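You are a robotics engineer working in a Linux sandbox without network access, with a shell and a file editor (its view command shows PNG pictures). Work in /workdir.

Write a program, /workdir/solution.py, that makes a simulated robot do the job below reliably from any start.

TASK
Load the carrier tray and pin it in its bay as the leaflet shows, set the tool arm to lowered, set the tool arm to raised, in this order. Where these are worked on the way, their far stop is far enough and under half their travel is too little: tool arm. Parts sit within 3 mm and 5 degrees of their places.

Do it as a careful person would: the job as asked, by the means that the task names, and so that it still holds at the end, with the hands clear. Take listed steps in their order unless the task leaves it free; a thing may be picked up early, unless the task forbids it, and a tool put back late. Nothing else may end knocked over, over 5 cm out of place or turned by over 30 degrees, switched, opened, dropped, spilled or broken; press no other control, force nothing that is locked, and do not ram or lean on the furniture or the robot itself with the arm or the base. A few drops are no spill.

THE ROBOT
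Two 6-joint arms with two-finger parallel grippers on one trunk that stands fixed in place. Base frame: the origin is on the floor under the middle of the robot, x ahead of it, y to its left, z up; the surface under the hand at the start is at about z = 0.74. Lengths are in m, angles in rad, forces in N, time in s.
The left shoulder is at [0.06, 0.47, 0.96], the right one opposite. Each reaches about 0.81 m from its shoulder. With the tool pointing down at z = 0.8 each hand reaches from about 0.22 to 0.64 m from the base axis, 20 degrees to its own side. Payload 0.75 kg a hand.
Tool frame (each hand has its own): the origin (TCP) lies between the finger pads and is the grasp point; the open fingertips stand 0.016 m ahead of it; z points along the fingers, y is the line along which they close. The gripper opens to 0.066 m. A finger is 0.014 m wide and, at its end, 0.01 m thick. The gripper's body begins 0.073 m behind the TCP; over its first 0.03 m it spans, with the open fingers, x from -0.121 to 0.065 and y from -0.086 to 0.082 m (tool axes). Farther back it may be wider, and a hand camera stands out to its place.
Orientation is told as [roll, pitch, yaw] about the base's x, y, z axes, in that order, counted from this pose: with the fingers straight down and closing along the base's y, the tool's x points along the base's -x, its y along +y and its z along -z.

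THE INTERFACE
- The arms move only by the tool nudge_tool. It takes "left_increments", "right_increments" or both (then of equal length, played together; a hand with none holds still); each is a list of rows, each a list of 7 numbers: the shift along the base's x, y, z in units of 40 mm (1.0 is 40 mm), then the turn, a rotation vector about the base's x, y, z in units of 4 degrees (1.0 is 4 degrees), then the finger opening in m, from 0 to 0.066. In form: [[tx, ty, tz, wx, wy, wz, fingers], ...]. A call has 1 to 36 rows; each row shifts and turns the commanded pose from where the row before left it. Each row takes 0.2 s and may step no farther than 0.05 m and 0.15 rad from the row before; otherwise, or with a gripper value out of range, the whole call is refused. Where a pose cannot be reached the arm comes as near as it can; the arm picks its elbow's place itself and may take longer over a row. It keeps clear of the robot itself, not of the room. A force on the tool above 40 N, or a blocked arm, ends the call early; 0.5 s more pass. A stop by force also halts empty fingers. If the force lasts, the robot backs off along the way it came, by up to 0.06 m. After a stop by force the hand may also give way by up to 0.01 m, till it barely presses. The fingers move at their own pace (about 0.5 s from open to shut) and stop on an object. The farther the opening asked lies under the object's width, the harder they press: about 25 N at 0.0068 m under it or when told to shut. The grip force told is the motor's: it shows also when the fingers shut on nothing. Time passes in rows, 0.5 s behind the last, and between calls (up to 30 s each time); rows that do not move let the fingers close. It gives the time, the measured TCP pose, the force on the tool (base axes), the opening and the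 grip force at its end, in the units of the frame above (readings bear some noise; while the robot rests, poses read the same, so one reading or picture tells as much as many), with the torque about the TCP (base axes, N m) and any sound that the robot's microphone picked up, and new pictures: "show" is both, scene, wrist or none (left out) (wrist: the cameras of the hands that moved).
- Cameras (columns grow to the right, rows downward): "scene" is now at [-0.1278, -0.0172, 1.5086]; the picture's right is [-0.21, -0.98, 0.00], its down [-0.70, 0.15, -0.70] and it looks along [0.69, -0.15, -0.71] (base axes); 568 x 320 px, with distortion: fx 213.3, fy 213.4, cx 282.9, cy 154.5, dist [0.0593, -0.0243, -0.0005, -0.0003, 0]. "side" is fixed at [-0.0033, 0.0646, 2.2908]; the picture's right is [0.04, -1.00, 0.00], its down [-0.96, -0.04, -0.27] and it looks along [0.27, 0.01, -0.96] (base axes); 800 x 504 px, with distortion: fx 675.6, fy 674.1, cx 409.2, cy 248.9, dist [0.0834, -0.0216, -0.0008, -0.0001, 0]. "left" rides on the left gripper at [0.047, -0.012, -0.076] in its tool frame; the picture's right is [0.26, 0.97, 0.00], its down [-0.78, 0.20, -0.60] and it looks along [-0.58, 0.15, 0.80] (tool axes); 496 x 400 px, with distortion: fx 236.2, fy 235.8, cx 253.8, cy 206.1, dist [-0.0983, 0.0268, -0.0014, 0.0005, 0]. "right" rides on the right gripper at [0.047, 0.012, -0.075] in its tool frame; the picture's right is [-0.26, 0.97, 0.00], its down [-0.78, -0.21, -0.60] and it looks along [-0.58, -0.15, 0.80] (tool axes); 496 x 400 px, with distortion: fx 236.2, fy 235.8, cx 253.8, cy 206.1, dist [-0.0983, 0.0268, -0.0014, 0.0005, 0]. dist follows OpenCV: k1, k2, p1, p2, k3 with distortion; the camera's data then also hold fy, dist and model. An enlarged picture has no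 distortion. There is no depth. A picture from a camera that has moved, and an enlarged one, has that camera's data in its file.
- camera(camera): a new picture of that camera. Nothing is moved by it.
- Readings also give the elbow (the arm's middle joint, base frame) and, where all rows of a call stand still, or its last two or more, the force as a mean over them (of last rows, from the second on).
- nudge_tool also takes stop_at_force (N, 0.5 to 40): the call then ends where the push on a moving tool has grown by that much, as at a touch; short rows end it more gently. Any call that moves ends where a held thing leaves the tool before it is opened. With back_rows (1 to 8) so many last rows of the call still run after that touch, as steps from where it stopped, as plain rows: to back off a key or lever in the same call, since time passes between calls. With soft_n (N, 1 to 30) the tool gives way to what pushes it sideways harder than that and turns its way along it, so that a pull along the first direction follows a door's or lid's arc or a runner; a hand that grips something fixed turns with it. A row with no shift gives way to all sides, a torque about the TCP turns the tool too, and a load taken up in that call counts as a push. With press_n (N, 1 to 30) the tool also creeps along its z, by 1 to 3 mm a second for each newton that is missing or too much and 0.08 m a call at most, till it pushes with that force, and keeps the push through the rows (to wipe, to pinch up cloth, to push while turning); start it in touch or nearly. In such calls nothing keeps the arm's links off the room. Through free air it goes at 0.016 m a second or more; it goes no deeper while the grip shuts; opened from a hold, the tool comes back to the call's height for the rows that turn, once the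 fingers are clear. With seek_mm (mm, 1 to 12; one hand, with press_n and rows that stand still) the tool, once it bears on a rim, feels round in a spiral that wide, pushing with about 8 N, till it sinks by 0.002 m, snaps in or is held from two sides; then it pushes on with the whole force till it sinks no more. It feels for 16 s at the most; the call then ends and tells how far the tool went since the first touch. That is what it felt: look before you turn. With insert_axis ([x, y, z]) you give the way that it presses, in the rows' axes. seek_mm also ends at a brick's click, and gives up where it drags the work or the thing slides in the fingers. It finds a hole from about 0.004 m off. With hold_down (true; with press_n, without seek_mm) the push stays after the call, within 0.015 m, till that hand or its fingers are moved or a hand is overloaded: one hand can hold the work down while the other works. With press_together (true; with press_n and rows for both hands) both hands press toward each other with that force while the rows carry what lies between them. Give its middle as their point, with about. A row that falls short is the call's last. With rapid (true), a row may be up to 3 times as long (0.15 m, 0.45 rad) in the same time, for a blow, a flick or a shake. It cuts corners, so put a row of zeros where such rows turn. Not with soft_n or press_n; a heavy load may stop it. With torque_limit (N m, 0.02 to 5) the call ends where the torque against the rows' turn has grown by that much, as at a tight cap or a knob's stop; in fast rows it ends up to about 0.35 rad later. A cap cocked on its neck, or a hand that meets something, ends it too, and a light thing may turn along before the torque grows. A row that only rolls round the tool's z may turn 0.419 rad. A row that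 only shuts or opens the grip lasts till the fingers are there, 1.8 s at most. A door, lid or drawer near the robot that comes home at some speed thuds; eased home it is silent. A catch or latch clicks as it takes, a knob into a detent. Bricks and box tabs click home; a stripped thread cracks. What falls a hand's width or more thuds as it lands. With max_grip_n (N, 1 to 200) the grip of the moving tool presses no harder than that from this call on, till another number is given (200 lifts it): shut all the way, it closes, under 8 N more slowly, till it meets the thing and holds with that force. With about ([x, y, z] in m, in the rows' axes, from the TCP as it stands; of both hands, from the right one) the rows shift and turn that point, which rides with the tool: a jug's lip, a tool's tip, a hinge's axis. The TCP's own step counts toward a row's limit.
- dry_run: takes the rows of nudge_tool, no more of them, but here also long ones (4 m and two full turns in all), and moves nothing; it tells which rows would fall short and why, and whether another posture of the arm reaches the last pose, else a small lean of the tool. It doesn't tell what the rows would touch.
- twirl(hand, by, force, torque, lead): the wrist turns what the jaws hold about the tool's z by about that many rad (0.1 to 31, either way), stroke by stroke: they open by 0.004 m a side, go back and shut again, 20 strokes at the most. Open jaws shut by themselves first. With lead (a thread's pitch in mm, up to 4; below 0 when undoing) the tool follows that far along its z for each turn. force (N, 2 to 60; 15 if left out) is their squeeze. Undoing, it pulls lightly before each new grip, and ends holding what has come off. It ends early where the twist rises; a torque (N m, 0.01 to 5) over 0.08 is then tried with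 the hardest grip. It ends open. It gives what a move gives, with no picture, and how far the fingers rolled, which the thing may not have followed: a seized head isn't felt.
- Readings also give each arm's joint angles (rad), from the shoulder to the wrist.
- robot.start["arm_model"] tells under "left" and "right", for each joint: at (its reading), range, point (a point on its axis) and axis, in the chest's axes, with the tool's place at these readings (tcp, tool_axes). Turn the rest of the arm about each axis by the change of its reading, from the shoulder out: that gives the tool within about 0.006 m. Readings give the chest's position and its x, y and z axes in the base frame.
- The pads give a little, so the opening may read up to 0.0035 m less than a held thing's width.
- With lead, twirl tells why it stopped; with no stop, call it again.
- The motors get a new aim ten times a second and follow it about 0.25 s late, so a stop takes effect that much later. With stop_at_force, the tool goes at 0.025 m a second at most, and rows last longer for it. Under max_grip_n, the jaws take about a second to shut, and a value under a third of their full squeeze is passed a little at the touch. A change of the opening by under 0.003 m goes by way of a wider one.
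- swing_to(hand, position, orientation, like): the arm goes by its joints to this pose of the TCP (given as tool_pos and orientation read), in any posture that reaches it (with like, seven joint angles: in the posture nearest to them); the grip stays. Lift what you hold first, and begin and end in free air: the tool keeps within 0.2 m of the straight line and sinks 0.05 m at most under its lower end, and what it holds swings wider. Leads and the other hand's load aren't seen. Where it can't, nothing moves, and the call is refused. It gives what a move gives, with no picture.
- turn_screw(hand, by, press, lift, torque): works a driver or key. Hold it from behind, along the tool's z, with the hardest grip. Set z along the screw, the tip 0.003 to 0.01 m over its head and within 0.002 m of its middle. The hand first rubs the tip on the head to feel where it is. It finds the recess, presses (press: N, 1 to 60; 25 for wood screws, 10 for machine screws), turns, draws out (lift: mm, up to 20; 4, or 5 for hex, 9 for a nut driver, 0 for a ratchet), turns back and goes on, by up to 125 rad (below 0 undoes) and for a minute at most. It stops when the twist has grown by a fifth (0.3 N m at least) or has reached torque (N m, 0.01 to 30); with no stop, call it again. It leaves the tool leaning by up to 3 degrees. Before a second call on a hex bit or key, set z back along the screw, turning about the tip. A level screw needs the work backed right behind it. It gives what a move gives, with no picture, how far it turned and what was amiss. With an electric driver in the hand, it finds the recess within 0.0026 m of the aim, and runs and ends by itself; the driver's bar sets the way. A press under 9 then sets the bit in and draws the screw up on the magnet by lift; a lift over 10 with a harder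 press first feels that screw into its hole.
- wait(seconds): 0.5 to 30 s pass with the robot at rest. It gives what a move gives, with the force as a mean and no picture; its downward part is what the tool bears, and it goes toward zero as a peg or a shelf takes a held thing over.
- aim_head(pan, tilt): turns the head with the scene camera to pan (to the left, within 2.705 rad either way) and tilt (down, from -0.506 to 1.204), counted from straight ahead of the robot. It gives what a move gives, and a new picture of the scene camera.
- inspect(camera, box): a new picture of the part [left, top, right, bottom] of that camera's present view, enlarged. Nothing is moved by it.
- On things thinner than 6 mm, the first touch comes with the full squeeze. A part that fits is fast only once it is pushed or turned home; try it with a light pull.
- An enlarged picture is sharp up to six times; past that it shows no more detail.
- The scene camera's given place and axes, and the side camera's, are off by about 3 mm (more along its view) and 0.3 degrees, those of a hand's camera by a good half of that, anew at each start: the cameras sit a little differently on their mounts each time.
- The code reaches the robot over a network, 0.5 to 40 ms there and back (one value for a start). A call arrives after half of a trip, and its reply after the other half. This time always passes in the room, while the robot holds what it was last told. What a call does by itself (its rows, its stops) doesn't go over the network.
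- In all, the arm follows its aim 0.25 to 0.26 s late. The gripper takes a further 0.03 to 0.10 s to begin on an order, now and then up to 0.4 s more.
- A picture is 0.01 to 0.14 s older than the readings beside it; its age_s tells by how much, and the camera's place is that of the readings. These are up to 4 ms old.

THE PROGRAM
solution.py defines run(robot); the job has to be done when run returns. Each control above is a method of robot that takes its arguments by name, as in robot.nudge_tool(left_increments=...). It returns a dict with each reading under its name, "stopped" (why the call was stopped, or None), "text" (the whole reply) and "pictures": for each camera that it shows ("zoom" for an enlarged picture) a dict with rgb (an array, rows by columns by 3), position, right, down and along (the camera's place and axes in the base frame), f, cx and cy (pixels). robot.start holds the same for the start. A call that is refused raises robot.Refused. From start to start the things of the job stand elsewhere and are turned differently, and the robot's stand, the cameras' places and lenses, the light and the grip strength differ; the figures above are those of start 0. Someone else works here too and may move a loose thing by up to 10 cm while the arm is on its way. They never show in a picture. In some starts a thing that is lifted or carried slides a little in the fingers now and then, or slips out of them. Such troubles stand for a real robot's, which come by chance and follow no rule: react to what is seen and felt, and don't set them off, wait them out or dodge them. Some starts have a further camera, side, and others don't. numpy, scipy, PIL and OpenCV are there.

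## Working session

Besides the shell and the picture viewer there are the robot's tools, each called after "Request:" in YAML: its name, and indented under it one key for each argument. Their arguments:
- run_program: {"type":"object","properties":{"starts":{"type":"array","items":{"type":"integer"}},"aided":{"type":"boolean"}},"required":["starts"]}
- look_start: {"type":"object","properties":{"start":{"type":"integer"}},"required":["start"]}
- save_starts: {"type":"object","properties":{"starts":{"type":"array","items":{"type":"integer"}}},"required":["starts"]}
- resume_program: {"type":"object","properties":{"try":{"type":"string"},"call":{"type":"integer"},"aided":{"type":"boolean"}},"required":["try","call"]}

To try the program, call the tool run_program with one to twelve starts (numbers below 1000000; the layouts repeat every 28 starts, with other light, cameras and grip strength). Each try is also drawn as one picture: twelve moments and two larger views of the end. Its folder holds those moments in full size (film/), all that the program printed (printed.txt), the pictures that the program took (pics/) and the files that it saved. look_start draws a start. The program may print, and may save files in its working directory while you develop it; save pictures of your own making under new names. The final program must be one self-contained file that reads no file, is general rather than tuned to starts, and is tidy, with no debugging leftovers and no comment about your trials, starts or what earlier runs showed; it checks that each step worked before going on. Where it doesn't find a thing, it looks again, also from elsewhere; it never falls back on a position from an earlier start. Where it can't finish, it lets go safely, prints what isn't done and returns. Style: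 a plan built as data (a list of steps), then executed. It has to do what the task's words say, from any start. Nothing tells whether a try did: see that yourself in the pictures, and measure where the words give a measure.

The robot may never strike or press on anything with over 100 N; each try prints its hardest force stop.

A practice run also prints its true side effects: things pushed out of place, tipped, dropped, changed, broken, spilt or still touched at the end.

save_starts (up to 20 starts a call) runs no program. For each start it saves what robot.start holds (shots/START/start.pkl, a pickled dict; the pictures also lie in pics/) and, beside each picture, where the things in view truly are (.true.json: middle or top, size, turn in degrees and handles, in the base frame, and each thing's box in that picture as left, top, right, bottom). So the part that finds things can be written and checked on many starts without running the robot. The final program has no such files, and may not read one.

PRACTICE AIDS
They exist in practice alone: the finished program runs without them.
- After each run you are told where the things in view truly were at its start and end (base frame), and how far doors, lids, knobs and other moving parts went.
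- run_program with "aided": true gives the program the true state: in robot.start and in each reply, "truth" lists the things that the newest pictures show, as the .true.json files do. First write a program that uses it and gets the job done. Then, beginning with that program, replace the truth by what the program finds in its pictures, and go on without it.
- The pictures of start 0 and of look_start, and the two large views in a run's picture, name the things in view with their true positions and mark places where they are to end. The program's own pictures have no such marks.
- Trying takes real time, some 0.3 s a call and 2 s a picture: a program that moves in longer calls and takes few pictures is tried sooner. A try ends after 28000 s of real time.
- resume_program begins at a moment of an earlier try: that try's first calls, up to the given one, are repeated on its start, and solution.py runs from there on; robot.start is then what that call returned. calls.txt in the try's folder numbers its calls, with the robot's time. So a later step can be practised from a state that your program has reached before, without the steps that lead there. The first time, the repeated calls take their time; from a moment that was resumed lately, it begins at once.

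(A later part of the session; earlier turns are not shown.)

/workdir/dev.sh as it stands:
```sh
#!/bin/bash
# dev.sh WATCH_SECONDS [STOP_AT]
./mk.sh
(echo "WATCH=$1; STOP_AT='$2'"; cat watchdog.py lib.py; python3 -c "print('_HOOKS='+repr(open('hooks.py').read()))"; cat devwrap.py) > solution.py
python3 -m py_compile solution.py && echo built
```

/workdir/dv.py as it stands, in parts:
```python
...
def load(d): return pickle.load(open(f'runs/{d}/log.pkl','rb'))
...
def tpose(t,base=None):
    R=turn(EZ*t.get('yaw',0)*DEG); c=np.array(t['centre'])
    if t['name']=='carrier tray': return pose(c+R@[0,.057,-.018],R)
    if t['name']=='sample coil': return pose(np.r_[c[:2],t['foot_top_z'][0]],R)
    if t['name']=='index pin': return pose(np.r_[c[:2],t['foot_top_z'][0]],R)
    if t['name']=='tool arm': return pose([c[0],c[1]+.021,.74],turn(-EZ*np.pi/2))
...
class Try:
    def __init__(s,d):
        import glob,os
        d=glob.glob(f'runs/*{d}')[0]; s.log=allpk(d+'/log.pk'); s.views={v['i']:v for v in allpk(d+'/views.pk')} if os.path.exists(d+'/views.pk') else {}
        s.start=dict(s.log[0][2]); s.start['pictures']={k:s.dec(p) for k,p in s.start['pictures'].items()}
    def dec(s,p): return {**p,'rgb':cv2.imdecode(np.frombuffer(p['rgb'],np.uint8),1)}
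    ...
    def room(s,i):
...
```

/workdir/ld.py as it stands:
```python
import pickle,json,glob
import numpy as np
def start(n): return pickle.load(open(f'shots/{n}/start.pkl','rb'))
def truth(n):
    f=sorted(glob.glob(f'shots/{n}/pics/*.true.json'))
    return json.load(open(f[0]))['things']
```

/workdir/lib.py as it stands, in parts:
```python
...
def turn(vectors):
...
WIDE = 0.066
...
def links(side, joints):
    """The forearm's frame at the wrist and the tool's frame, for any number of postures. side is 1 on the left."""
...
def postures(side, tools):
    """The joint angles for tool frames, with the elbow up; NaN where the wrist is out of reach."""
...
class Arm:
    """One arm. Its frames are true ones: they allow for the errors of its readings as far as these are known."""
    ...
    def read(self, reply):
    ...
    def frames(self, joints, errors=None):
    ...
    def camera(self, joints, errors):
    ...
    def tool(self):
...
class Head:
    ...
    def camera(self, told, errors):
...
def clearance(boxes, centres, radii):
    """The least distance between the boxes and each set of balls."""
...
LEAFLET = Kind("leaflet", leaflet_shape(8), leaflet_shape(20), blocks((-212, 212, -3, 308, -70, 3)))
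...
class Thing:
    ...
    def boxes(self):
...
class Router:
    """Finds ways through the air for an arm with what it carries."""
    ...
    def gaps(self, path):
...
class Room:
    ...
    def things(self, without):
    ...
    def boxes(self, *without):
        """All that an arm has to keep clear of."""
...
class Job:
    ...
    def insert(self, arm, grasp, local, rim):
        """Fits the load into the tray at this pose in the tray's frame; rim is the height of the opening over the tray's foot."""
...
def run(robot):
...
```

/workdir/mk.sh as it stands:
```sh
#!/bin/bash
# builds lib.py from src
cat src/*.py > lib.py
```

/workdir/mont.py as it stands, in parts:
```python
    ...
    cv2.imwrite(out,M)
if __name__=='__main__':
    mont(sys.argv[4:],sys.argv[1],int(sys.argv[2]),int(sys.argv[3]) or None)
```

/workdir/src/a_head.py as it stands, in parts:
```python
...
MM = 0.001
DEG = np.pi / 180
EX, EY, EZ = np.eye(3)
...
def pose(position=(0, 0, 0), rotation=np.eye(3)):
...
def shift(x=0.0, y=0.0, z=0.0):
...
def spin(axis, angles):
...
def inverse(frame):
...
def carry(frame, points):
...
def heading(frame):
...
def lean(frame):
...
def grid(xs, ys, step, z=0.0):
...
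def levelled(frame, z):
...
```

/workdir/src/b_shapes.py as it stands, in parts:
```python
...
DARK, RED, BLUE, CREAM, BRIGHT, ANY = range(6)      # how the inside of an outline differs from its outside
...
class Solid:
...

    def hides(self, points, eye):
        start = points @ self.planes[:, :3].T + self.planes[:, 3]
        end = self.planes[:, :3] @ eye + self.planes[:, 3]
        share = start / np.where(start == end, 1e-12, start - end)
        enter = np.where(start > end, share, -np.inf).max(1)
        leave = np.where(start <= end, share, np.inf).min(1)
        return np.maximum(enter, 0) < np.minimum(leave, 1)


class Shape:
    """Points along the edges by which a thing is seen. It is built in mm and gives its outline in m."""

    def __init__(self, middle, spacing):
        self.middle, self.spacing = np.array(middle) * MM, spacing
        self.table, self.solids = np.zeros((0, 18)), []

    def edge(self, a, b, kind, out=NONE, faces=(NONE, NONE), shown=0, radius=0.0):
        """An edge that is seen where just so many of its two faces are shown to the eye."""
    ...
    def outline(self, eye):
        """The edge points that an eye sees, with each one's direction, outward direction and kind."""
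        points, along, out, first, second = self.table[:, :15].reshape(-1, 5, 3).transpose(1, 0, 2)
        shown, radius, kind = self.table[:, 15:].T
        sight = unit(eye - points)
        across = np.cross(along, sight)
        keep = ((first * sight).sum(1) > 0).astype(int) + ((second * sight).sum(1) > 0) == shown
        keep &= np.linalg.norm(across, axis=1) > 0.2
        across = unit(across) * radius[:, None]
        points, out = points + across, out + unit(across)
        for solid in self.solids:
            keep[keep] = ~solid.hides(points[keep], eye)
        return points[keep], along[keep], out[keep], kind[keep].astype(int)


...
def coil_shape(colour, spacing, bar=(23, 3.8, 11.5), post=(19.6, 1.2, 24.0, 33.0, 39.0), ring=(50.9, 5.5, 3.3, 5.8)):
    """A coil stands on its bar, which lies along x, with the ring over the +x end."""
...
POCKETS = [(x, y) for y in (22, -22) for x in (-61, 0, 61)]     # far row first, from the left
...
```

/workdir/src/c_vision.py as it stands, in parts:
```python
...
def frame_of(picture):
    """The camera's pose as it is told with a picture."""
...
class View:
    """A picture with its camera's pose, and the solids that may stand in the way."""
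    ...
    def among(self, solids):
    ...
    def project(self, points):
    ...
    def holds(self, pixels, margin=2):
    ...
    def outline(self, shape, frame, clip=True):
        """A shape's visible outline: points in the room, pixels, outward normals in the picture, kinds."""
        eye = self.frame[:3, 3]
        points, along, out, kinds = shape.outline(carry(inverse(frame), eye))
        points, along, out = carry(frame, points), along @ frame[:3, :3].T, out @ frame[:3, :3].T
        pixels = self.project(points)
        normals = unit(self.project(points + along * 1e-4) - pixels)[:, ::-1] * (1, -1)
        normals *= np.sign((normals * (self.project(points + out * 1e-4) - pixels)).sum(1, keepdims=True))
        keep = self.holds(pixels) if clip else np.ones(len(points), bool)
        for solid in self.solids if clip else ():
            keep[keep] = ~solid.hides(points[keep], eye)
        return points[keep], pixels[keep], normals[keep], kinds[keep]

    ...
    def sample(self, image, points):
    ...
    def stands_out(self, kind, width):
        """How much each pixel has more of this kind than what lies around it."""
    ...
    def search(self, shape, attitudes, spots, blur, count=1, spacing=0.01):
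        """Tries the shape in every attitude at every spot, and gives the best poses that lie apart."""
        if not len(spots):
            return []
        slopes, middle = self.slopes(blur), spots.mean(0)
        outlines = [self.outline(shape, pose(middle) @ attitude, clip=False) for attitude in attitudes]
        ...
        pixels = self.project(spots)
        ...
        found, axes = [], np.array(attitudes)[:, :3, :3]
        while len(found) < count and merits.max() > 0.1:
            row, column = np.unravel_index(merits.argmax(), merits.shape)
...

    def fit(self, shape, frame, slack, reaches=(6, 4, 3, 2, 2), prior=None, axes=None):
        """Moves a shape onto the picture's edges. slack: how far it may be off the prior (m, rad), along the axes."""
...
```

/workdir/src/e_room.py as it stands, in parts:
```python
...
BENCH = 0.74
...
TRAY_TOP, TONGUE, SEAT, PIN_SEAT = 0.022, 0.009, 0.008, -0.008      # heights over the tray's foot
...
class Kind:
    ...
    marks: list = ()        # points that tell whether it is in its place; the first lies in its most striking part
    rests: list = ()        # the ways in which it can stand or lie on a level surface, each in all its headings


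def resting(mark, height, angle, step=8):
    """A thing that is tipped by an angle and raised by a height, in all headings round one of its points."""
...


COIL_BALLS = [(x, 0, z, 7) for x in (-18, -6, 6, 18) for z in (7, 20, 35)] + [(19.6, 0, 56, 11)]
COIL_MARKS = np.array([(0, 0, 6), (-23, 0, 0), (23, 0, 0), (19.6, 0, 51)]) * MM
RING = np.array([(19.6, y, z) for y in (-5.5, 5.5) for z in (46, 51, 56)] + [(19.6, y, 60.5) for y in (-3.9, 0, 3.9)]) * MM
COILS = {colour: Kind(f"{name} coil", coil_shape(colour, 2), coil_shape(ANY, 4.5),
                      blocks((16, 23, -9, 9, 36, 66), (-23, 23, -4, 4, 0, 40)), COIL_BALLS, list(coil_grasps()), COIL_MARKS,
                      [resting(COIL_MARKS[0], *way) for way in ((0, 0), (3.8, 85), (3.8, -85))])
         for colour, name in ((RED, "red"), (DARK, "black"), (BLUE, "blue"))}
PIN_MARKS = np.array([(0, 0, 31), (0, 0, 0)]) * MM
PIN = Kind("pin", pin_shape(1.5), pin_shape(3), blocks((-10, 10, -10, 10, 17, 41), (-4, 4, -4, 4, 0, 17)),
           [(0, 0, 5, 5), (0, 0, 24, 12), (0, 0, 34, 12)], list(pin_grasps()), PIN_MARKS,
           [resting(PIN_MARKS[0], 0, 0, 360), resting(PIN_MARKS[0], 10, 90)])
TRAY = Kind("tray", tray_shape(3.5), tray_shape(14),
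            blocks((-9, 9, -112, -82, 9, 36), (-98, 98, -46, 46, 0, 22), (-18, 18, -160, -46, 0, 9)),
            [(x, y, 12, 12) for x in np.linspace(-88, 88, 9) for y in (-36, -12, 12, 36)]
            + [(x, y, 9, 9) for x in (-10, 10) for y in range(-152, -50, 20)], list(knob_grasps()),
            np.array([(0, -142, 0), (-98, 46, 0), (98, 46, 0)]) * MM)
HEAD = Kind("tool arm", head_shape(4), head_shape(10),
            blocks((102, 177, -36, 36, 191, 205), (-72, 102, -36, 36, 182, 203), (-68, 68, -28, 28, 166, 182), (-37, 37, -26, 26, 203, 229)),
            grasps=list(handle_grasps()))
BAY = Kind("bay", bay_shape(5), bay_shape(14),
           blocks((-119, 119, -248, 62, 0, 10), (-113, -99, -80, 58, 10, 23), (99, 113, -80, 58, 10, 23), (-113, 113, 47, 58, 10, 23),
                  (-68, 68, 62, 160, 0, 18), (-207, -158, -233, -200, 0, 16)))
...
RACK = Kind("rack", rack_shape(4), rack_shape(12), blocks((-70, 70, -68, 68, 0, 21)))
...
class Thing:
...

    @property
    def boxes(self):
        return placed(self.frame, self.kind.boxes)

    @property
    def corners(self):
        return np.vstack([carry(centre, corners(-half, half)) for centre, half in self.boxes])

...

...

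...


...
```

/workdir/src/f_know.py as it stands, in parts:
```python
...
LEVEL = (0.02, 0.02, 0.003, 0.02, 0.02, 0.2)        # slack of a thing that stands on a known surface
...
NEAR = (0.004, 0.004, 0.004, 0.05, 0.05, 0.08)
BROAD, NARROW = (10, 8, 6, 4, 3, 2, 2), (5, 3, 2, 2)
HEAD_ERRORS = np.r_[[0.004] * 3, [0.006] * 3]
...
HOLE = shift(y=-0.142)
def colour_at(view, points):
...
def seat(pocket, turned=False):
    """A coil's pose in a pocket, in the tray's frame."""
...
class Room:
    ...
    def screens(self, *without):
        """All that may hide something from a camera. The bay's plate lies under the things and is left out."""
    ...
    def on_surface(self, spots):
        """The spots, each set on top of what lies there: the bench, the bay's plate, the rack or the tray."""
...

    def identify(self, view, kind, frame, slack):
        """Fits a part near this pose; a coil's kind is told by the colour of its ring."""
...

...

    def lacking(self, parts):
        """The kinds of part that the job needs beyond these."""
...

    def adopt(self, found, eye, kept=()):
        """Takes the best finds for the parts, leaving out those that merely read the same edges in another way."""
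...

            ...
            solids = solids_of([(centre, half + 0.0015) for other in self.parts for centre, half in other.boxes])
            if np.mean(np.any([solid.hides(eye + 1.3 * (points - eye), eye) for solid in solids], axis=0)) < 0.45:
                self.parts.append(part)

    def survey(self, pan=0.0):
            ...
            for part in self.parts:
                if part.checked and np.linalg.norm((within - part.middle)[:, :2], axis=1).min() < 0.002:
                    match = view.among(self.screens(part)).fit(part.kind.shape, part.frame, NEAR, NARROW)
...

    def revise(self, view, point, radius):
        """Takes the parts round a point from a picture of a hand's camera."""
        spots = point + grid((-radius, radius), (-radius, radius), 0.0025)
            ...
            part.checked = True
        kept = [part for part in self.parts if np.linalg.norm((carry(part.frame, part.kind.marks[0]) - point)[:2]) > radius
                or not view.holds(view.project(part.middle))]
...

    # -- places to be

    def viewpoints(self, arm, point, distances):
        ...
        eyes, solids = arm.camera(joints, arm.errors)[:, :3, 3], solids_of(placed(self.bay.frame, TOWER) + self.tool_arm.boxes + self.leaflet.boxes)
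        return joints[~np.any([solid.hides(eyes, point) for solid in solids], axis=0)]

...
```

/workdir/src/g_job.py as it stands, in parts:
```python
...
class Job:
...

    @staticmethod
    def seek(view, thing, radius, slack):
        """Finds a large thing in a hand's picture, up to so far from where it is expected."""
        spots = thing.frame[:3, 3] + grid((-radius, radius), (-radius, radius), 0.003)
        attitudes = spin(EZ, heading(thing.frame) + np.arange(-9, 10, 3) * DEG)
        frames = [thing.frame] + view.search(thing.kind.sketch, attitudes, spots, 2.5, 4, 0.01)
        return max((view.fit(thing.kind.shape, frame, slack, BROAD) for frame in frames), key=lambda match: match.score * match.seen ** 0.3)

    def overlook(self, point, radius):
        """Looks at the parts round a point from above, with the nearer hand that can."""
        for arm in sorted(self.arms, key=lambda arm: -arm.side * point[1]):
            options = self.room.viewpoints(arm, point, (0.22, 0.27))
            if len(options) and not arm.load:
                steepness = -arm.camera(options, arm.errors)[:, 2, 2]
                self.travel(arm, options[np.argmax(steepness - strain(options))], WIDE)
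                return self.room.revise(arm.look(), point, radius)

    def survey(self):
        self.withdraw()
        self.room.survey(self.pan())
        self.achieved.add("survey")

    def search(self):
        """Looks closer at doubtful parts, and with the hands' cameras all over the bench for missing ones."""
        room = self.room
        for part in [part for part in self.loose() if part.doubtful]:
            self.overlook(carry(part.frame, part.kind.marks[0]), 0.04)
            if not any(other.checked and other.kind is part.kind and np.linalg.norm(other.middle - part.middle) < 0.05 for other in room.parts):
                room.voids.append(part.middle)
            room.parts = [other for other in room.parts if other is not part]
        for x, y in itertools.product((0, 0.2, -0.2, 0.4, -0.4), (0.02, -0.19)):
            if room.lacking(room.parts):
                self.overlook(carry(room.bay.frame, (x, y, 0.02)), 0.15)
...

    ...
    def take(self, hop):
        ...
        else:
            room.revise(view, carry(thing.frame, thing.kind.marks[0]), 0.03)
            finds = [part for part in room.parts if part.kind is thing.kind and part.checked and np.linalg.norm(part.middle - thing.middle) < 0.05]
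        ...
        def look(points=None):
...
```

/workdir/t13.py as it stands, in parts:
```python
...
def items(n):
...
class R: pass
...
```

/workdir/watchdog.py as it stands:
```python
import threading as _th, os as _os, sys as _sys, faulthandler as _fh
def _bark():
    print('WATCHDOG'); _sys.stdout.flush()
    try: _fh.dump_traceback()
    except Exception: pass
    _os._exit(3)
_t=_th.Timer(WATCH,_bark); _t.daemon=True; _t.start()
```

View /workdir/pics/m.png

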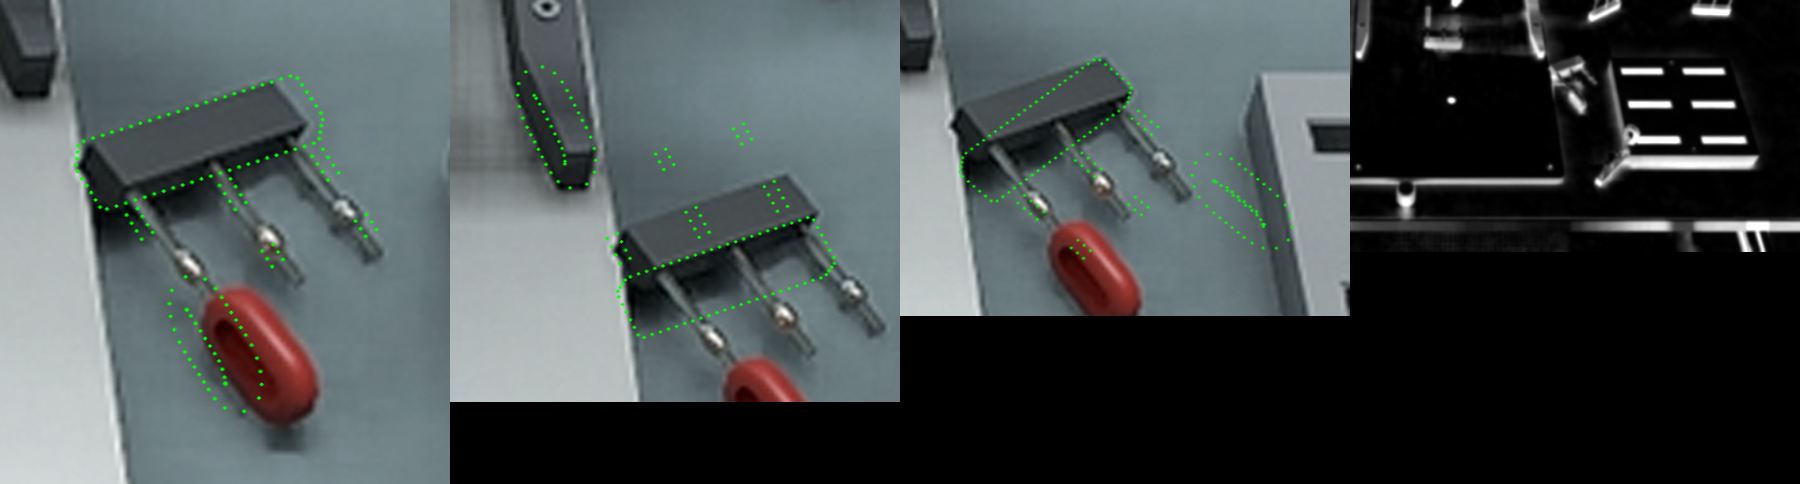

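```bash
cd /workdir; python3 - <<'E'
p='src/e_room.py'; s=open(p).read()
s=s.replace("COIL_MARKS = np.array([(0, 0, 6), (-23, 0, 0), (23, 0, 0), (19.6, 0, 51)]) * MM","COIL_MARKS = np.array([(19.6, 0, 51), (-23, 0, 0), (23, 0, 0)]) * MM")
s=s.replace("coil_shape(colour, 2), coil_shape(ANY, 4.5),","coil_shape(colour, 2), coil_shape(colour, 5),")
s=s.replace("[resting(COIL_MARKS[0], *way) for way in ((0, 0), (3.8, 85), (3.8, -85))])","[resting(COIL_MARKS[0], *way) for way in ((0, 0), (3.8, 85), (3.8, -85))], colour)")
s=s.replace("resting(PIN_MARKS[0], 10, 90)])","resting(PIN_MARKS[0], 10, 90)], RED)")
s=s.replace("each in all its headings\n","each in all its headings\n    colour: int = ANY       # of that part\n")
s=s.replace("def resting(mark, height, angle, step=8):","def resting(mark, height, angle, step=6):")
open(p,'w').write(s)
p='src/f_know.py'; s=open(p).read()
old=s[s.index("    def identify("):s.index("    def lacking(")]
s=s.replace(old,'''    @staticmethod
    def identify(view, kind, frame, slack):
        """Fits a part near this pose. A coil counts for nothing if its ring has another colour."""
        match = view.fit(kind.sketch, frame, slack, (5, 4, 3))
        if match.score > 0.4:
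            match = view.fit(kind.shape, match.frame, slack, (3, 2, 2), prior=frame)
        right = kind is PIN or colour_at(view, carry(match.frame, RING)) == kind.colour
        return Thing(kind, match.frame, right * match.score * min(1.0, match.seen / 0.45))

    def candidates(self, view, spots):
        """All that looks like a coil or the pin, over these spots or in the tray's pockets."""
        spots, found = self.on_surface(spots), []
        spots = spots[view.holds(view.project(spots), -20)]
        if not len(spots):
            return found
        view = view.among(self.screens(*self.parts))
        scale = view.focal[0] / np.linalg.norm(np.median(spots, axis=0) - view.frame[:3, 3]) * MM       # pixels a mm
        for kind in (*COILS.values(), PIN):
            striking = cv2.dilate(view.stands_out(kind.colour, int(35 * scale) | 1), np.ones((int(4 * scale) | 1,) * 2))
            for attitudes in kind.rests:
                likely = spots[view.sample(striking, spots + carry(attitudes[0], kind.marks[0])) > 0.3]
                slack = STANDING if lean(attitudes[0]) < 0.1 else LYING
                found += [self.identify(view, kind, frame, slack)
                          for frame in view.search(kind.sketch, attitudes, likely, 1.7 * scale, 10 if kind.colour == DARK else 5, 0.012)]
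        sockets = [(kind, seat(pocket, turned)) for kind in COILS.values() for pocket in range(len(POCKETS)) for turned in (False, True)]
        for kind, local in sockets + [(PIN, HOLE @ shift(z=PIN_SEAT))]:
            frame = self.tray.frame @ local
            if np.linalg.norm((spots - carry(frame, kind.marks[0]))[:, :2], axis=1).min() < 0.005:
                found.append(self.identify(view, kind, frame, SOCKETED))
        return found

''')
s=s.replace("BROAD, NARROW =","""STANDING, LYING = (0.01, 0.01, 0.004, 0.03, 0.03, 0.2), (0.01, 0.01, 0.006, 0.2, 0.2, 0.2)
SOCKETED = (0.002, 0.002, 0.005, 0.08, 0.08, 0.05)
BROAD, NARROW =""")
old=s[s.index("        kept = [part for part in self.parts if np.linalg.norm((carry(part.frame"):s.index("    # -- places to be")]
s=s.replace(old,'''        inside = [part for part in self.parts if np.linalg.norm((part.mark - point)[:2]) < radius]
        self.adopt(found, view.frame[:3, 3], [part for part in self.parts if part not in inside])
        for part in inside:
            if part is not sought and part.kind in self.lacking(self.parts) and all(
                    np.linalg.norm(other.middle - part.middle) > 0.02 for other in self.parts):
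                self.parts.append(part)

''')
s=s.replace('''    def revise(self, view, point, radius):
        """Takes the parts round a point from a picture of a hand's camera."""''','''    def revise(self, view, point, radius, sought=None):
        """Takes the parts round a point from a picture of a hand's camera. Of the old ones only the sought one is given up."""''')
s=s.replace("np.linalg.norm((within - part.middle)[:, :2], axis=1).min() < 0.002","np.linalg.norm((within - part.mark)[:, :2], axis=1).min() < 0.002")
open(p,'w').write(s)
p='src/e_room.py'; s=open(p).read()
s=s.replace('''    @property
    def doubtful(self):''','''    @property
    def mark(self):
        return carry(self.frame, self.kind.marks[0])

    @property
    def doubtful(self):''')
open(p,'w').write(s)
p='src/c_vision.py'; s=open(p).read()
s=s.replace('''        for solid in self.solids if clip else ():
            keep[keep] = ~solid.hides(points[keep], eye)
''','''        if clip and keep.any():
            keep[keep] = ~hidden(self.solids, points[keep], eye)
''').replace("merits.max() > 0.1:","merits.max() > 0.2:")
open(p,'w').write(s)
p='src/b_shapes.py'; s=open(p).read()
old=s[s.index("    def hides(self"):s.index("class Shape:")]
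s=s.replace("\n"+old,'''

def hidden(solids, points, eye):
    """Which of the points an eye can't see for the solids."""
    if not solids:
        return np.zeros(len(points), bool)
    planes = np.vstack([solid.planes for solid in solids])
    firsts = np.cumsum([0] + [len(solid.planes) for solid in solids[:-1]])
    start, end = points @ planes[:, :3].T + planes[:, 3], planes[:, :3] @ eye + planes[:, 3]
    share = start / np.where(start == end, 1e-12, start - end)
    enter = np.maximum.reduceat(np.where(start > end, share, 0), firsts, 1)
    leave = np.minimum.reduceat(np.where(start <= end, share, 1), firsts, 1)
    return (np.maximum(enter, 0) < np.minimum(leave, 1)).any(1)


''')
s=s.replace('''        for solid in self.solids:
            keep[keep] = ~solid.hides(points[keep], eye)
''','''        keep[keep] = ~hidden(self.solids, points[keep], eye)
''')
open(p,'w').write(s)
p='src/f_know.py'; s=open(p).read()
s=s.replace("np.mean(np.any([solid.hides(eye + 1.3 * (points - eye), eye) for solid in solids], axis=0)) < 0.45","hidden(solids, eye + 1.3 * (points - eye), eye).mean() < 0.45")
s=s.replace("joints[~np.any([solid.hides(eyes, point) for solid in solids], axis=0)]","joints[~hidden(solids, eyes, point)]")
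open(p,'w').write(s)
p='src/g_job.py'; s=open(p).read()
s=s.replace("def overlook(self, point, radius):","def overlook(self, point, radius, sought=None):").replace("return self.room.revise(arm.look(), point, radius)","return self.room.revise(arm.look(point + corners((-radius - 0.03,) * 3, (radius + 0.03,) * 3)), point, radius, sought)")
s=s.replace("self.overlook(carry(part.frame, part.kind.marks[0]), 0.04)","self.overlook(part.middle, 0.06, part)")
s=s.replace("room.revise(view, carry(thing.frame, thing.kind.marks[0]), 0.03)","room.revise(view, thing.mark, 0.03, thing)")
open(p,'w').write(s)
E
grep -n "class Solid" -A 28 src/b_shapes.py | head -40
cat > t19.py <<'E'
from dv import *
import time,sys,ld,cProfile
from t13 import R as Rb
for n in (0,1,2,7,8,9):
    L=load(f'006_start{n}'); P=[e for e in L if e['kind']=='pic']; T=list({(t['name'],tuple(t['centre'])):t for e in P for t in e['truth'] or []}.values())
    r=Rb(); r.start=ld.start(n); R=Room(r); V=[View(e['pic'],frame_of(e['pic'])) for e in P]
    B=tpose([t for t in T if t['name']=='tool arm'][0]); B=levelled(V[5].fit(BAY.shape,B,LEVEL,BROAD).frame,BENCH); d=B[:3,3]-tpose([t for t in T if t['name']=='tool arm'][0])[:3,3]
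    R.bay=Thing(BAY,B); R.rack=Thing(RACK,B@shift(.2605,-.16)); R.tool_arm=Thing(HEAD,B); R.tray=Thing(TRAY,pose(d)@tpose([t for t in T if t['name']=='carrier tray'][0]))
    R.order=[(COILS[c],seat(k)) for k,c in enumerate((RED,DARK,BLUE,BLUE,RED,DARK))]
    G=grid((.2,.72),(-.62,.6),.0025,.74); l=carry(inverse(B),G); G=G[(l[:,1]>-.3)&(l[:,1]<.16)]; found=[]; t0=time.time()
    for v in V[1:7]: found+=R.candidates(v,G[v.holds(v.project(G+.04*EZ),10)])
    R.adopt(found,V[1].frame[:3,3]); print(n,round(time.time()-t0,1),len(found))
    def info(p):
        c=carry(p.frame,[0,0,.033 if p.kind is not PIN else .0205])-d; t=min(T,key=lambda t:np.linalg.norm(c-t['centre'])); e=np.linalg.norm(c-t['centre'])*1000
        return e,f"{p.kind.name[:3]} {p.score:.2f} l{lean(p.frame)/DEG:.0f}/{t.get('tilt')} e{e:.0f} y{(heading(p.frame)/DEG-t.get('yaw',0)+180)%360-180:.0f}"
    print('   ',' | '.join(info(p)[1] for p in R.parts))
    print('    false:',[info(p)[1] for p in sorted(found,key=lambda p:-p.score) if info(p)[0]>15][:4])
E
./mk.sh; timeout 500 python3 t19.py
```

```text
9:class Solid:
10-    """A convex body that hides what lies behind it."""
11-
12-    def __init__(self, points, planes=None):
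13-        self.points = np.asarray(points, float)
14-        self.planes = np.unique(ConvexHull(self.points).equations.round(6), axis=0) if planes is None else planes
15-
16-    def at(self, frame):
17-        normals = self.planes[:, :3] @ frame[:3, :3].T
18-        return Solid(carry(frame, self.points), np.c_[normals, self.planes[:, 3] - normals @ frame[:3, 3]])
19-
20-
21-def hidden(solids, points, eye):
22-    """Which of the points an eye can't see for the solids."""
23-    if not solids:
24-        return np.zeros(len(points), bool)
25-    planes = np.vstack([solid.planes for solid in solids])
26-    firsts = np.cumsum([0] + [len(solid.planes) for solid in solids[:-1]])
27-    start, end = points @ planes[:, :3].T + planes[:, 3], planes[:, :3] @ eye + planes[:, 3]
28-    share = start / np.where(start == end, 1e-12, start - end)
29-    enter = np.maximum.reduceat(np.where(start > end, share, 0), firsts, 1)
30-    leave = np.minimum.reduceat(np.where(start <= end, share, 1), firsts, 1)
31-    return (np.maximum(enter, 0) < np.minimum(leave, 1)).any(1)
32-
33-
34-class Shape:
35-    """Points along the edges by which a thing is seen. It is built in mm and gives its outline in m."""
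36-
37-    def __init__(self, middle, spacing):
0 20.4 425
    bla 0.92 l1/0 e5 y0 | blu 0.88 l2/0 e5 y-1 | bla 0.86 l1/0 e5 y-0 | red 0.86 l1/0 e6 y1 | blu 0.83 l1/0 e5 y-1 | pin 0.81 l1/0 e5 y148 | red 0.78 l1/0 e4 y1
    false: ['pin 0.78 l63/0 e22 y75', 'pin 0.75 l63/0 e20 y79', 'bla 0.73 l92/0 e162 y153', 'bla 0.67 l85/0 e42 y10']
1 20.3 409
    blu 0.92 l1/0 e3 y-0 | bla 0.88 l1/0 e3 y-1 | blu 0.88 l2/0 e4 y-1 | red 0.87 l1/0 e2 y-1 | bla 0.86 l1/0 e3 y1 | pin 0.78 l2/0 e3 y-126 | red 0.75 l2/0 e2 y0
    false: ['blu 0.81 l83/0 e35 y23', 'bla 0.71 l70/0 e61 y3', 'bla 0.71 l84/0 e77 y-89', 'bla 0.67 l83/0 e27 y1']
2 20.8 439
    bla 0.91 l1/0 e1 y-0 | red 0.86 l1/0 e2 y0 | blu 0.86 l1/0 e2 y-0 | bla 0.85 l1/0 e4 y0 | blu 0.77 l2/0 e5 y-1 | pin 0.72 l1/0 e2 y-43 | red 0.72 l95/95 e4 y0
    false: ['blu 0.88 l88/0 e40 y-0', 'red 0.83 l81/0 e31 y-29', 'red 0.83 l81/0 e34 y-29', 'bla 0.71 l83/0 e99 y-2']
7 20.1 399
    red 0.90 l1/0 e2 y0 | bla 0.89 l2/0 e3 y1 | bla 0.87 l1/0 e3 y-0 | blu 0.84 l2/0 e2 y1 | red 0.84 l2/0 e3 y-0 | pin 0.82 l1/0 e2 y170 | blu 0.83 l86/84 e4 y1
    false: ['pin 0.80 l71/0 e26 y108', 'pin 0.80 l70/0 e26 y109', 'bla 0.79 l85/0 e95 y93', 'bla 0.71 l88/0 e88 y93']
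8 19.8 349
    blu 0.93 l0/0 e4 y-0 | bla 0.91 l2/0 e2 y0 | bla 0.90 l1/0 e1 y0 | red 0.84 l2/0 e1 y-0 | red 0.84 l2/0 e1 y-0 | blu 0.73 l1/0 e2 y-1 | pin 0.76 l95/90 e1 y-174
    false: ['blu 0.92 l88/0 e40 y-8', 'blu 0.91 l90/0 e39 y-8', 'blu 0.71 l75/0 e76 y174', 'blu 0.67 l71/0 e74 y-4']
9 19.5 397
    red 0.89 l1/0 e5 y0 | bla 0.88 l2/0 e4 y0 | blu 0.87 l1/0 e4 y0 | blu 0.84 l2/0 e4 y-0 | pin 0.85 l68/90 e6 y-21 | red 0.75 l2/0 e5 y-0 | bla 0.69 l1/0 e7 y-9
    false: ['pin 0.73 l116/90 e20 y149', 'bla 0.70 l52/90 e133 y-66', 'red 0.69 l89/0 e37 y-10', 'bla 0.68 l53/90 e193 y-62']
```

```bash
cd /workdir; python3 - <<'E'
p='src/f_know.py'; s=open(p).read()
s=s.replace('''        return Thing(kind, match.frame, right * match.score * min(1.0, match.seen / 0.45))
''','''        askew = np.linalg.norm(match.frame[2, :3] - frame[2, :3])
        return Thing(kind, match.frame, right * match.score * min(1.0, match.seen / 0.45) - 0.3 * max(askew - 0.05, 0))
''')
open(p,'w').write(s)
E
./dev.sh 1500 ""
```

```text
built
```

Request:
run_program:
  starts: [0,1]
  aided: true

```text
start 0: the program ran to its end; ended at 212 s after 58 calls; force stops 0; side effects: none; picture: runs/013_start0/film.png
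truly, at the start (base frame, m): carrier tray middle [0.461, 0.252, 0.758], turned 53.0 degrees; sample coil middle [0.231, -0.066, 0.773], turned -58.0 degrees; sample coil middle [0.468, -0.073, 0.783], turned -144.0 degrees; sample coil middle [0.447, -0.013, 0.783], turned -119.0 degrees; sample coil middle [0.353, 0.065, 0.783], turned -164.0 degrees; sample coil middle [0.35, -0.423, 0.773], turned -104.0 degrees; sample coil middle [0.36, -0.013, 0.783], turned 82.0 degrees; index pin middle [0.282, 0.123, 0.76], turned -147.0 degrees; tool arm middle [0.505, -0.021, 0.981], slid to 0.0 (shut 0.0, open 0.08); fourth feeler middle [0.483, 0.041, 0.913], slid to -0.0 (shut 0.0, open 0.007)
truly, at the end (base frame, m): carrier tray middle [0.461, 0.252, 0.758], turned 53.0 degrees; sample coil middle [0.231, -0.066, 0.773], turned -58.0 degrees; sample coil middle [0.468, -0.073, 0.783], turned -144.0 degrees; sample coil middle [0.447, -0.013, 0.783], turned -119.0 degrees; sample coil middle [0.353, 0.065, 0.783], turned -164.0 degrees; sample coil middle [0.35, -0.423, 0.773], turned -104.0 degrees; sample coil middle [0.36, -0.013, 0.783], turned 82.0 degrees; index pin middle [0.282, 0.123, 0.76], turned -147.0 degrees; tool arm middle [0.505, -0.021, 0.981], slid to 0.0 (shut 0.0, open 0.08)
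truly, parts that move: tool arm slides from 0 (shut) to 80 (open) mm: 0 at the start, 0 to 0 on the way, 0 at the end; fourth feeler slides from 0 (shut) to 7 (open) mm: -0 at the start, -0 to -0 on the way, -0 at the end; sixth feeler slides from 0 (shut) to 7 (open) mm: -0 at the start, -0 to -0 on the way, -0 at the end; first feeler slides from 0 (shut) to 7 (open) mm: -0 at the start, -0 to -0 on the way, -0 at the end; fifth feeler slides from 0 (shut) to 7 (open) mm: -0 at the start, -0 to -0 on the way, -0 at the end; third feeler slides from 0 (shut) to 7 (open) mm: -0 at the start, -0 to -0 on the way, -0 at the end
", line 483, in postures
    rest = spin(EY, -fore) @ spin(EZ, -waist) @ tools
           ~~~~^^^^^^^^^^^
  File "solution.py", line 52, in spin
    return pose(rotation=turn(np.multiply.outer(angles, axis)))
                         ~~~~^^^^^^^^^^^^^^^^^^^^^^^^^^^^^^^^^
  File "solution.py", line 34, in turn
    return Rotation.from_rotvec(vectors).as_matrix()
           ~~~~~~~~~~~~~~~~~~~~^^^^^^^^^
  File "scipy/spatial/transform/_rotation.pyx", line 1280, in scipy.spatial.transform._rotation.Rotation.from_rotvec
ValueError: Expected `rot_vec` to have shape (3,) or (N, 3), got (1, 8, 4, 3)

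calls 59 real 157 cpu 51

start 1: the program ran to its end; ended at 215 s after 61 calls; force stops 0; side effects: none; picture: runs/013_start1/film.png
truly, at the start (base frame, m): carrier tray middle [0.462, 0.179, 0.758], turned -166.0 degrees; sample coil middle [0.323, -0.13, 0.783], turned -129.0 degrees; sample coil middle [0.259, -0.201, 0.783], turned 50.0 degrees; sample coil middle [0.283, -0.266, 0.773], turned 6.0 degrees; sample coil middle [0.486, -0.425, 0.773], turned 37.0 degrees; sample coil middle [0.46, -0.268, 0.773], turned -14.0 degrees; sample coil middle [0.539, -0.297, 0.773], turned -93.0 degrees; index pin middle [0.268, 0.025, 0.76], turned 126.0 degrees; tool arm middle [0.505, -0.121, 0.981], slid to 0.0 (shut 0.0, open 0.08)
truly, at the end (base frame, m): carrier tray middle [0.462, 0.179, 0.758], turned -166.0 degrees; sample coil middle [0.323, -0.13, 0.783], turned -129.0 degrees; sample coil middle [0.259, -0.201, 0.783], turned 50.0 degrees; sample coil middle [0.283, -0.266, 0.773], turned 6.0 degrees; sample coil middle [0.486, -0.425, 0.773], turned 37.0 degrees; sample coil middle [0.46, -0.268, 0.773], turned -14.0 degrees; sample coil middle [0.539, -0.297, 0.773], turned -93.0 degrees; index pin middle [0.268, 0.025, 0.76], turned 126.0 degrees; tool arm middle [0.505, -0.121, 0.981], slid to 0.0 (shut 0.0, open 0.08)
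truly, parts that move: tool arm slides from 0 (shut) to 80 (open) mm: 0 at the start, 0 to 0 on the way, 0 at the end; fourth feeler slides from 0 (shut) to 7 (open) mm: -0 at the start, -0 to -0 on the way, -0 at the end; fifth feeler slides from 0 (shut) to 7 (open) mm: -0 at the start, -0 to -0 on the way, -0 at the end; first feeler slides from 0 (shut) to 7 (open) mm: -0 at the start, -0 to -0 on the way, -0 at the end; sixth feeler slides from 0 (shut) to 7 (open) mm: -0 at the start, -0 to -0 on the way, -0 at the end; third feeler slides from 0 (shut) to 7 (open) mm: -0 at the start, -0 to -0 on the way, -0 at the end
", line 483, in postures
    rest = spin(EY, -fore) @ spin(EZ, -waist) @ tools
           ~~~~^^^^^^^^^^^
  File "solution.py", line 52, in spin
    return pose(rotation=turn(np.multiply.outer(angles, axis)))
                         ~~~~^^^^^^^^^^^^^^^^^^^^^^^^^^^^^^^^^
  File "solution.py", line 34, in turn
    return Rotation.from_rotvec(vectors).as_matrix()
           ~~~~~~~~~~~~~~~~~~~~^^^^^^^^^
  File "scipy/spatial/transform/_rotation.pyx", line 1280, in scipy.spatial.transform._rotation.Rotation.from_rotvec
ValueError: Expected `rot_vec` to have shape (3,) or (N, 3), got (1, 8, 4, 3)

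calls 62 real 155 cpu 50
```

```bash
cd /workdir; python3 - <<'E'
p='src/a_head.py'; s=open(p).read()
s=s.replace("    return Rotation.from_rotvec(vectors).as_matrix()","    return Rotation.from_rotvec(np.reshape(vectors, (-1, 3))).as_matrix().reshape(np.shape(vectors) + (3,))")
open(p,'w').write(s)
E
./mk.sh; cat > mklay.py <<'E'
from dv import *
from t13 import items
import ld
LAY={}
for n in range(28):
    T=items(n)+(items(n+28) if n<12 else []); U=[]
    for t in T:
        if not any(u['name']==t['name'] and np.linalg.norm(np.subtract(u['centre'],t['centre']))<.01 for u in U): U.append(t)
    best=None
    for m in [n]+([n+28] if n<12 else []):
      for cam in('scene','side'):
        p=ld.start(m)['pictures'].get(cam)
        if p is None: continue
        v=View(p,frame_of(p))
        for f in v.search(LEAFLET.sketch,spin(EZ,np.arange(-126,-53,4)*DEG)@spin(EX,60*DEG),grid((.5,.8),(0.1,.55),.006,BENCH),1.2,4,.03):
            M=v.fit(LEAFLET.shape,f,LEVEL,(3,2,2))
            if best is None or M.score*M.seen**.3>best.score*best.seen**.3: best=M
    LAY[n]=dict(things=U,leaflet=best.frame)
    print(n,sum(t['name']=='sample coil' for t in U),sum(t['name']=='index pin' for t in U),round(best.score,2),best.frame[:2,3],round(heading(best.frame)/DEG),end=' ;')
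pickle.dump(LAY,open('layouts.pkl','wb'))
E
timeout 550 python3 mklay.py
```

```text
0 6 1 0.78 [0.64 0.36] -88 ;1 6 1 0.81 [0.63 0.25] -85 ;2 6 1 0.76 [0.71 0.32] -95 ;3 6 1 0.77 [0.67 0.31] -80 ;4 6 1 0.75 [0.72 0.37] -83 ;5 6 1 0.78 [0.69 0.36] -85 ;6 6 1 0.77 [0.66 0.42] -99 ;7 6 1 0.71 [0.68 0.27] -86 ;8 6 1 0.71 [0.63 0.29] -71 ;9 6 1 0.78 [0.67 0.37] -86 ;10 6 1 0.8 [0.68 0.38] -104 ;11 6 1 0.78 [0.68 0.34] -95 ;12 6 1 0.73 [0.67 0.24] -83 ;13 6 1 0.75 [0.64 0.4 ] -93 ;14 6 1 0.75 [0.7  0.43] -93 ;15 6 1 0.7 [0.69 0.4 ] -100 ;16 6 1 0.74 [0.6  0.41] -93 ;17 6 1 0.83 [0.67 0.21] -82 ;18 6 1 0.74 [0.64 0.35] -91 ;19 6 1 0.75 [0.68 0.3 ] -91 ;20 6 1 0.75 [0.68 0.36] -81 ;21 6 1 0.76 [0.7  0.42] -98 ;22 6 1 0.71 [0.73 0.29] -80 ;23 6 1 0.78 [0.7  0.26] -91 ;24 6 1 0.77 [0.67 0.31] -86 ;25 6 1 0.75 [0.71 0.37] -101 ;26 6 1 0.76 [0.67 0.37] -100 ;27 6 1 0.77 [0.59 0.41] -91 ;
```

```bash
cd /workdir; cat > mock.py <<'E'
from dv import *
import lib,ld,sys,time,traceback
LAY=pickle.load(open('layouts.pkl','rb'))
class Robot:
    class Refused(Exception): pass
    def __init__(s,n): s.start=ld.start(n); s.calls=0; s.rows=0; s.gap={'left':WIDE,'right':WIDE}; s.q={}; s.T={}
    def reply(s):
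        s.calls+=1; r=dict(stopped=None)
        for h in s.q: r.update({f'{h}_joint angles':np.insert(s.q[h],2,0),f'{h}_tool_pos':s.T[h][:3,3],f'{h}_finger_gap':s.gap[h],f'{h}_wrist_force':[0,0,0]})
        return r
    def swing_to(s,hand,position,orientation,like):
        s.q[hand]=np.delete(like,2); s.T[hand]=links(1 if hand=='left' else -1,s.q[hand])[1]; return s.reply()
    def nudge_tool(s,**k):
        (name,rows),=k.items(); h=name.split('_')[0]; assert 1<=len(rows)<=36
        for r in rows:
            r=np.array(r); assert np.linalg.norm(r[:3])*.04<=.05 and np.linalg.norm(r[3:6])*4*DEG<=.15 and 0<=r[6]<=.066,r
            s.T[h]=pose(s.T[h][:3,3]+r[:3]*.04,turn(r[3:6]*4*DEG)@s.T[h][:3,:3]); s.rows+=1
        s.q[h]=postures(1 if h=='left' else -1,s.T[h]); s.gap[h]=rows[-1][6] or s.width; return s.reply()
def setup(n,rng):
    L=LAY[n]; rb=Robot(n); J=Job(rb); R=J.room; T=L['things']
    B=tpose([t for t in T if t['name']=='tool arm'][0]); R.bay=Thing(BAY,B); R.rack=Thing(RACK,B@shift(.2605,-.16)); R.tool_arm=Thing(HEAD,B)
    R.tray=Thing(TRAY,levelled(tpose([t for t in T if t['name']=='carrier tray'][0]),BENCH)); R.leaflet=Thing(LEAFLET,L['leaflet']); R.surveys=1
    R.order=[(COILS[c],seat(k)) for k,c in enumerate((RED,DARK,BLUE,BLUE,RED,DARK))]; cols=list(rng.permutation([RED,DARK,BLUE]*2))
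    for t in T:
        if t['name'] in('sample coil','index pin'):
            k=PIN if t['name']=='index pin' else COILS[cols.pop()]; F=tpose(t)
            if t['tilt']>30:
                Rm=spin(EZ,t['yaw']*DEG)@spin(EX,t['tilt']*DEG*rng.choice([-1,1] if k is not PIN else [1])); F=pose(t['centre'])@Rm@shift(z=-.0205 if k is PIN else -.0335)
                F[2,3]+=max(0,t['foot_top_z'][0]+(.01 if k is PIN else .0088)-carry(F,k.marks[0])[2])
            R.parts.append(Thing(k,F,.9,True))
    for a in R.arms: a.margin=0
    J.achieved|={'left','right'}
    return rb,J
Arm.lag=lambda s,j,sense: np.zeros(6)
Arm.look=lambda s,p=None: None
Room.survey=lambda s,pan=0: None
Room.revise=lambda s,*a: None
Job.measure=lambda s,v,t,slack=None: t.frame
Job.measure_tray=lambda s,v,a: None
Job.measure_hold=lambda s,v,a,g: None
def depth(s):
    a=[a for a in s.arms if a.load is s.room.tool_arm]
    return float(np.clip(BENCH-(a[0].tool@a[0].hold)[2,3],0,.08)) if a else 0.
Job.tool_arm_depth=depth
_take=Job.take
def take(s,hop):
    s.arms[0].robot.width=hop.grasp.width; OUT.append(f"{hop.thing.kind.name[:3]}{hop.arm.name[0].upper()}{'' if hop.final else '>'}{hop.cost:.0f}/{180-lean(hop.grasp.frame)/DEG:.0f}"); return _take(s,hop)
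Job.take=take
_th=Job.take_handle
def th(s): s.arms[0].robot.width=.0136; a=_th(s); OUT.append(f'handle{a.name[0]} {180-lean(a.tool)/DEG:.0f}'); return a
Job.take_handle=th
_follow=Arm.follow
def follow(s,path,learn=True):
    J=CUR[0]
    if not np.isnan(path).any() and len(path)>6:
        near=[t for t in J.room.things(()) if t.kind in(*COILS.values(),PIN,TRAY,HEAD) and clearance(t.boxes,np.array([[s.frames(q)[1][:3,3]] for q in (path[0],path[-1])]),0).min()<.012]
        g=Router(s,J.room.boxes(*near),min(s.gap,s.opening or 1)).gaps(path).min(); MIN[0]=min(MIN[0],g)
    return _follow(s,path,learn)
Arm.follow=follow
if __name__=='__main__':
  for n in eval(sys.argv[1]):
    OUT=[]; MIN=[1]; rb,J=setup(n,np.random.default_rng(n)); CUR=[J]; lib.Job=lambda r:J; t0=time.time()
    try: lib.run(rb)
    except Exception: traceback.print_exc()
    print(n,f'{time.time()-t0:.0f}s calls {rb.calls} rows {rb.rows} gap {MIN[0]*1e3:.0f}',' '.join(OUT),flush=True)
E
timeout 500 python3 mock.py "[0,1]" 2>&1 | tail -30
```

```text
slide the tray home: neither hand can slide the tray
slide the tray home: neither hand can slide the tray
slide the tray home: neither hand can slide the tray
slide the tray home: neither hand can slide the tray
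slide the tray home: neither hand can slide the tray
slide the tray home: neither hand can slide the tray
slide the tray home: neither hand can slide the tray
slide the tray home: neither hand can slide the tray
slide the tray home: neither hand can slide the tray
Not done: slide the tray home, pin the tray, lower the tool arm, raise the tool arm, withdraw and check
0 21s calls 150 rows 1770 gap -7 bluL0/0 blaL0/15 redL1/15 redR>9/55 redL1/0 blaR>7/30 blaL1/0 bluR>5/0 bluL1/0 pinR>4/30 traL0/0
slide the tray home: neither hand can slide the tray
slide the tray home: neither hand can slide the tray
slide the tray home: neither hand can slide the tray
slide the tray home: neither hand can slide the tray
slide the tray home: neither hand can slide the tray
slide the tray home: neither hand can slide the tray
slide the tray home: neither hand can slide the tray
slide the tray home: neither hand can slide the tray
slide the tray home: neither hand can slide the tray
Not done: slide the tray home, pin the tray, lower the tool arm, raise the tool arm, withdraw and check
1 23s calls 177 rows 2070 gap 4 redL1/30 bluR>4/0 bluL0/0 blaR>4/0 blaL0/0 bluR>4/0 bluL0/0 redR>7/45 redL1/0 blaR>8/30 blaL1/0 pinR>4/30 traL1/10
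```

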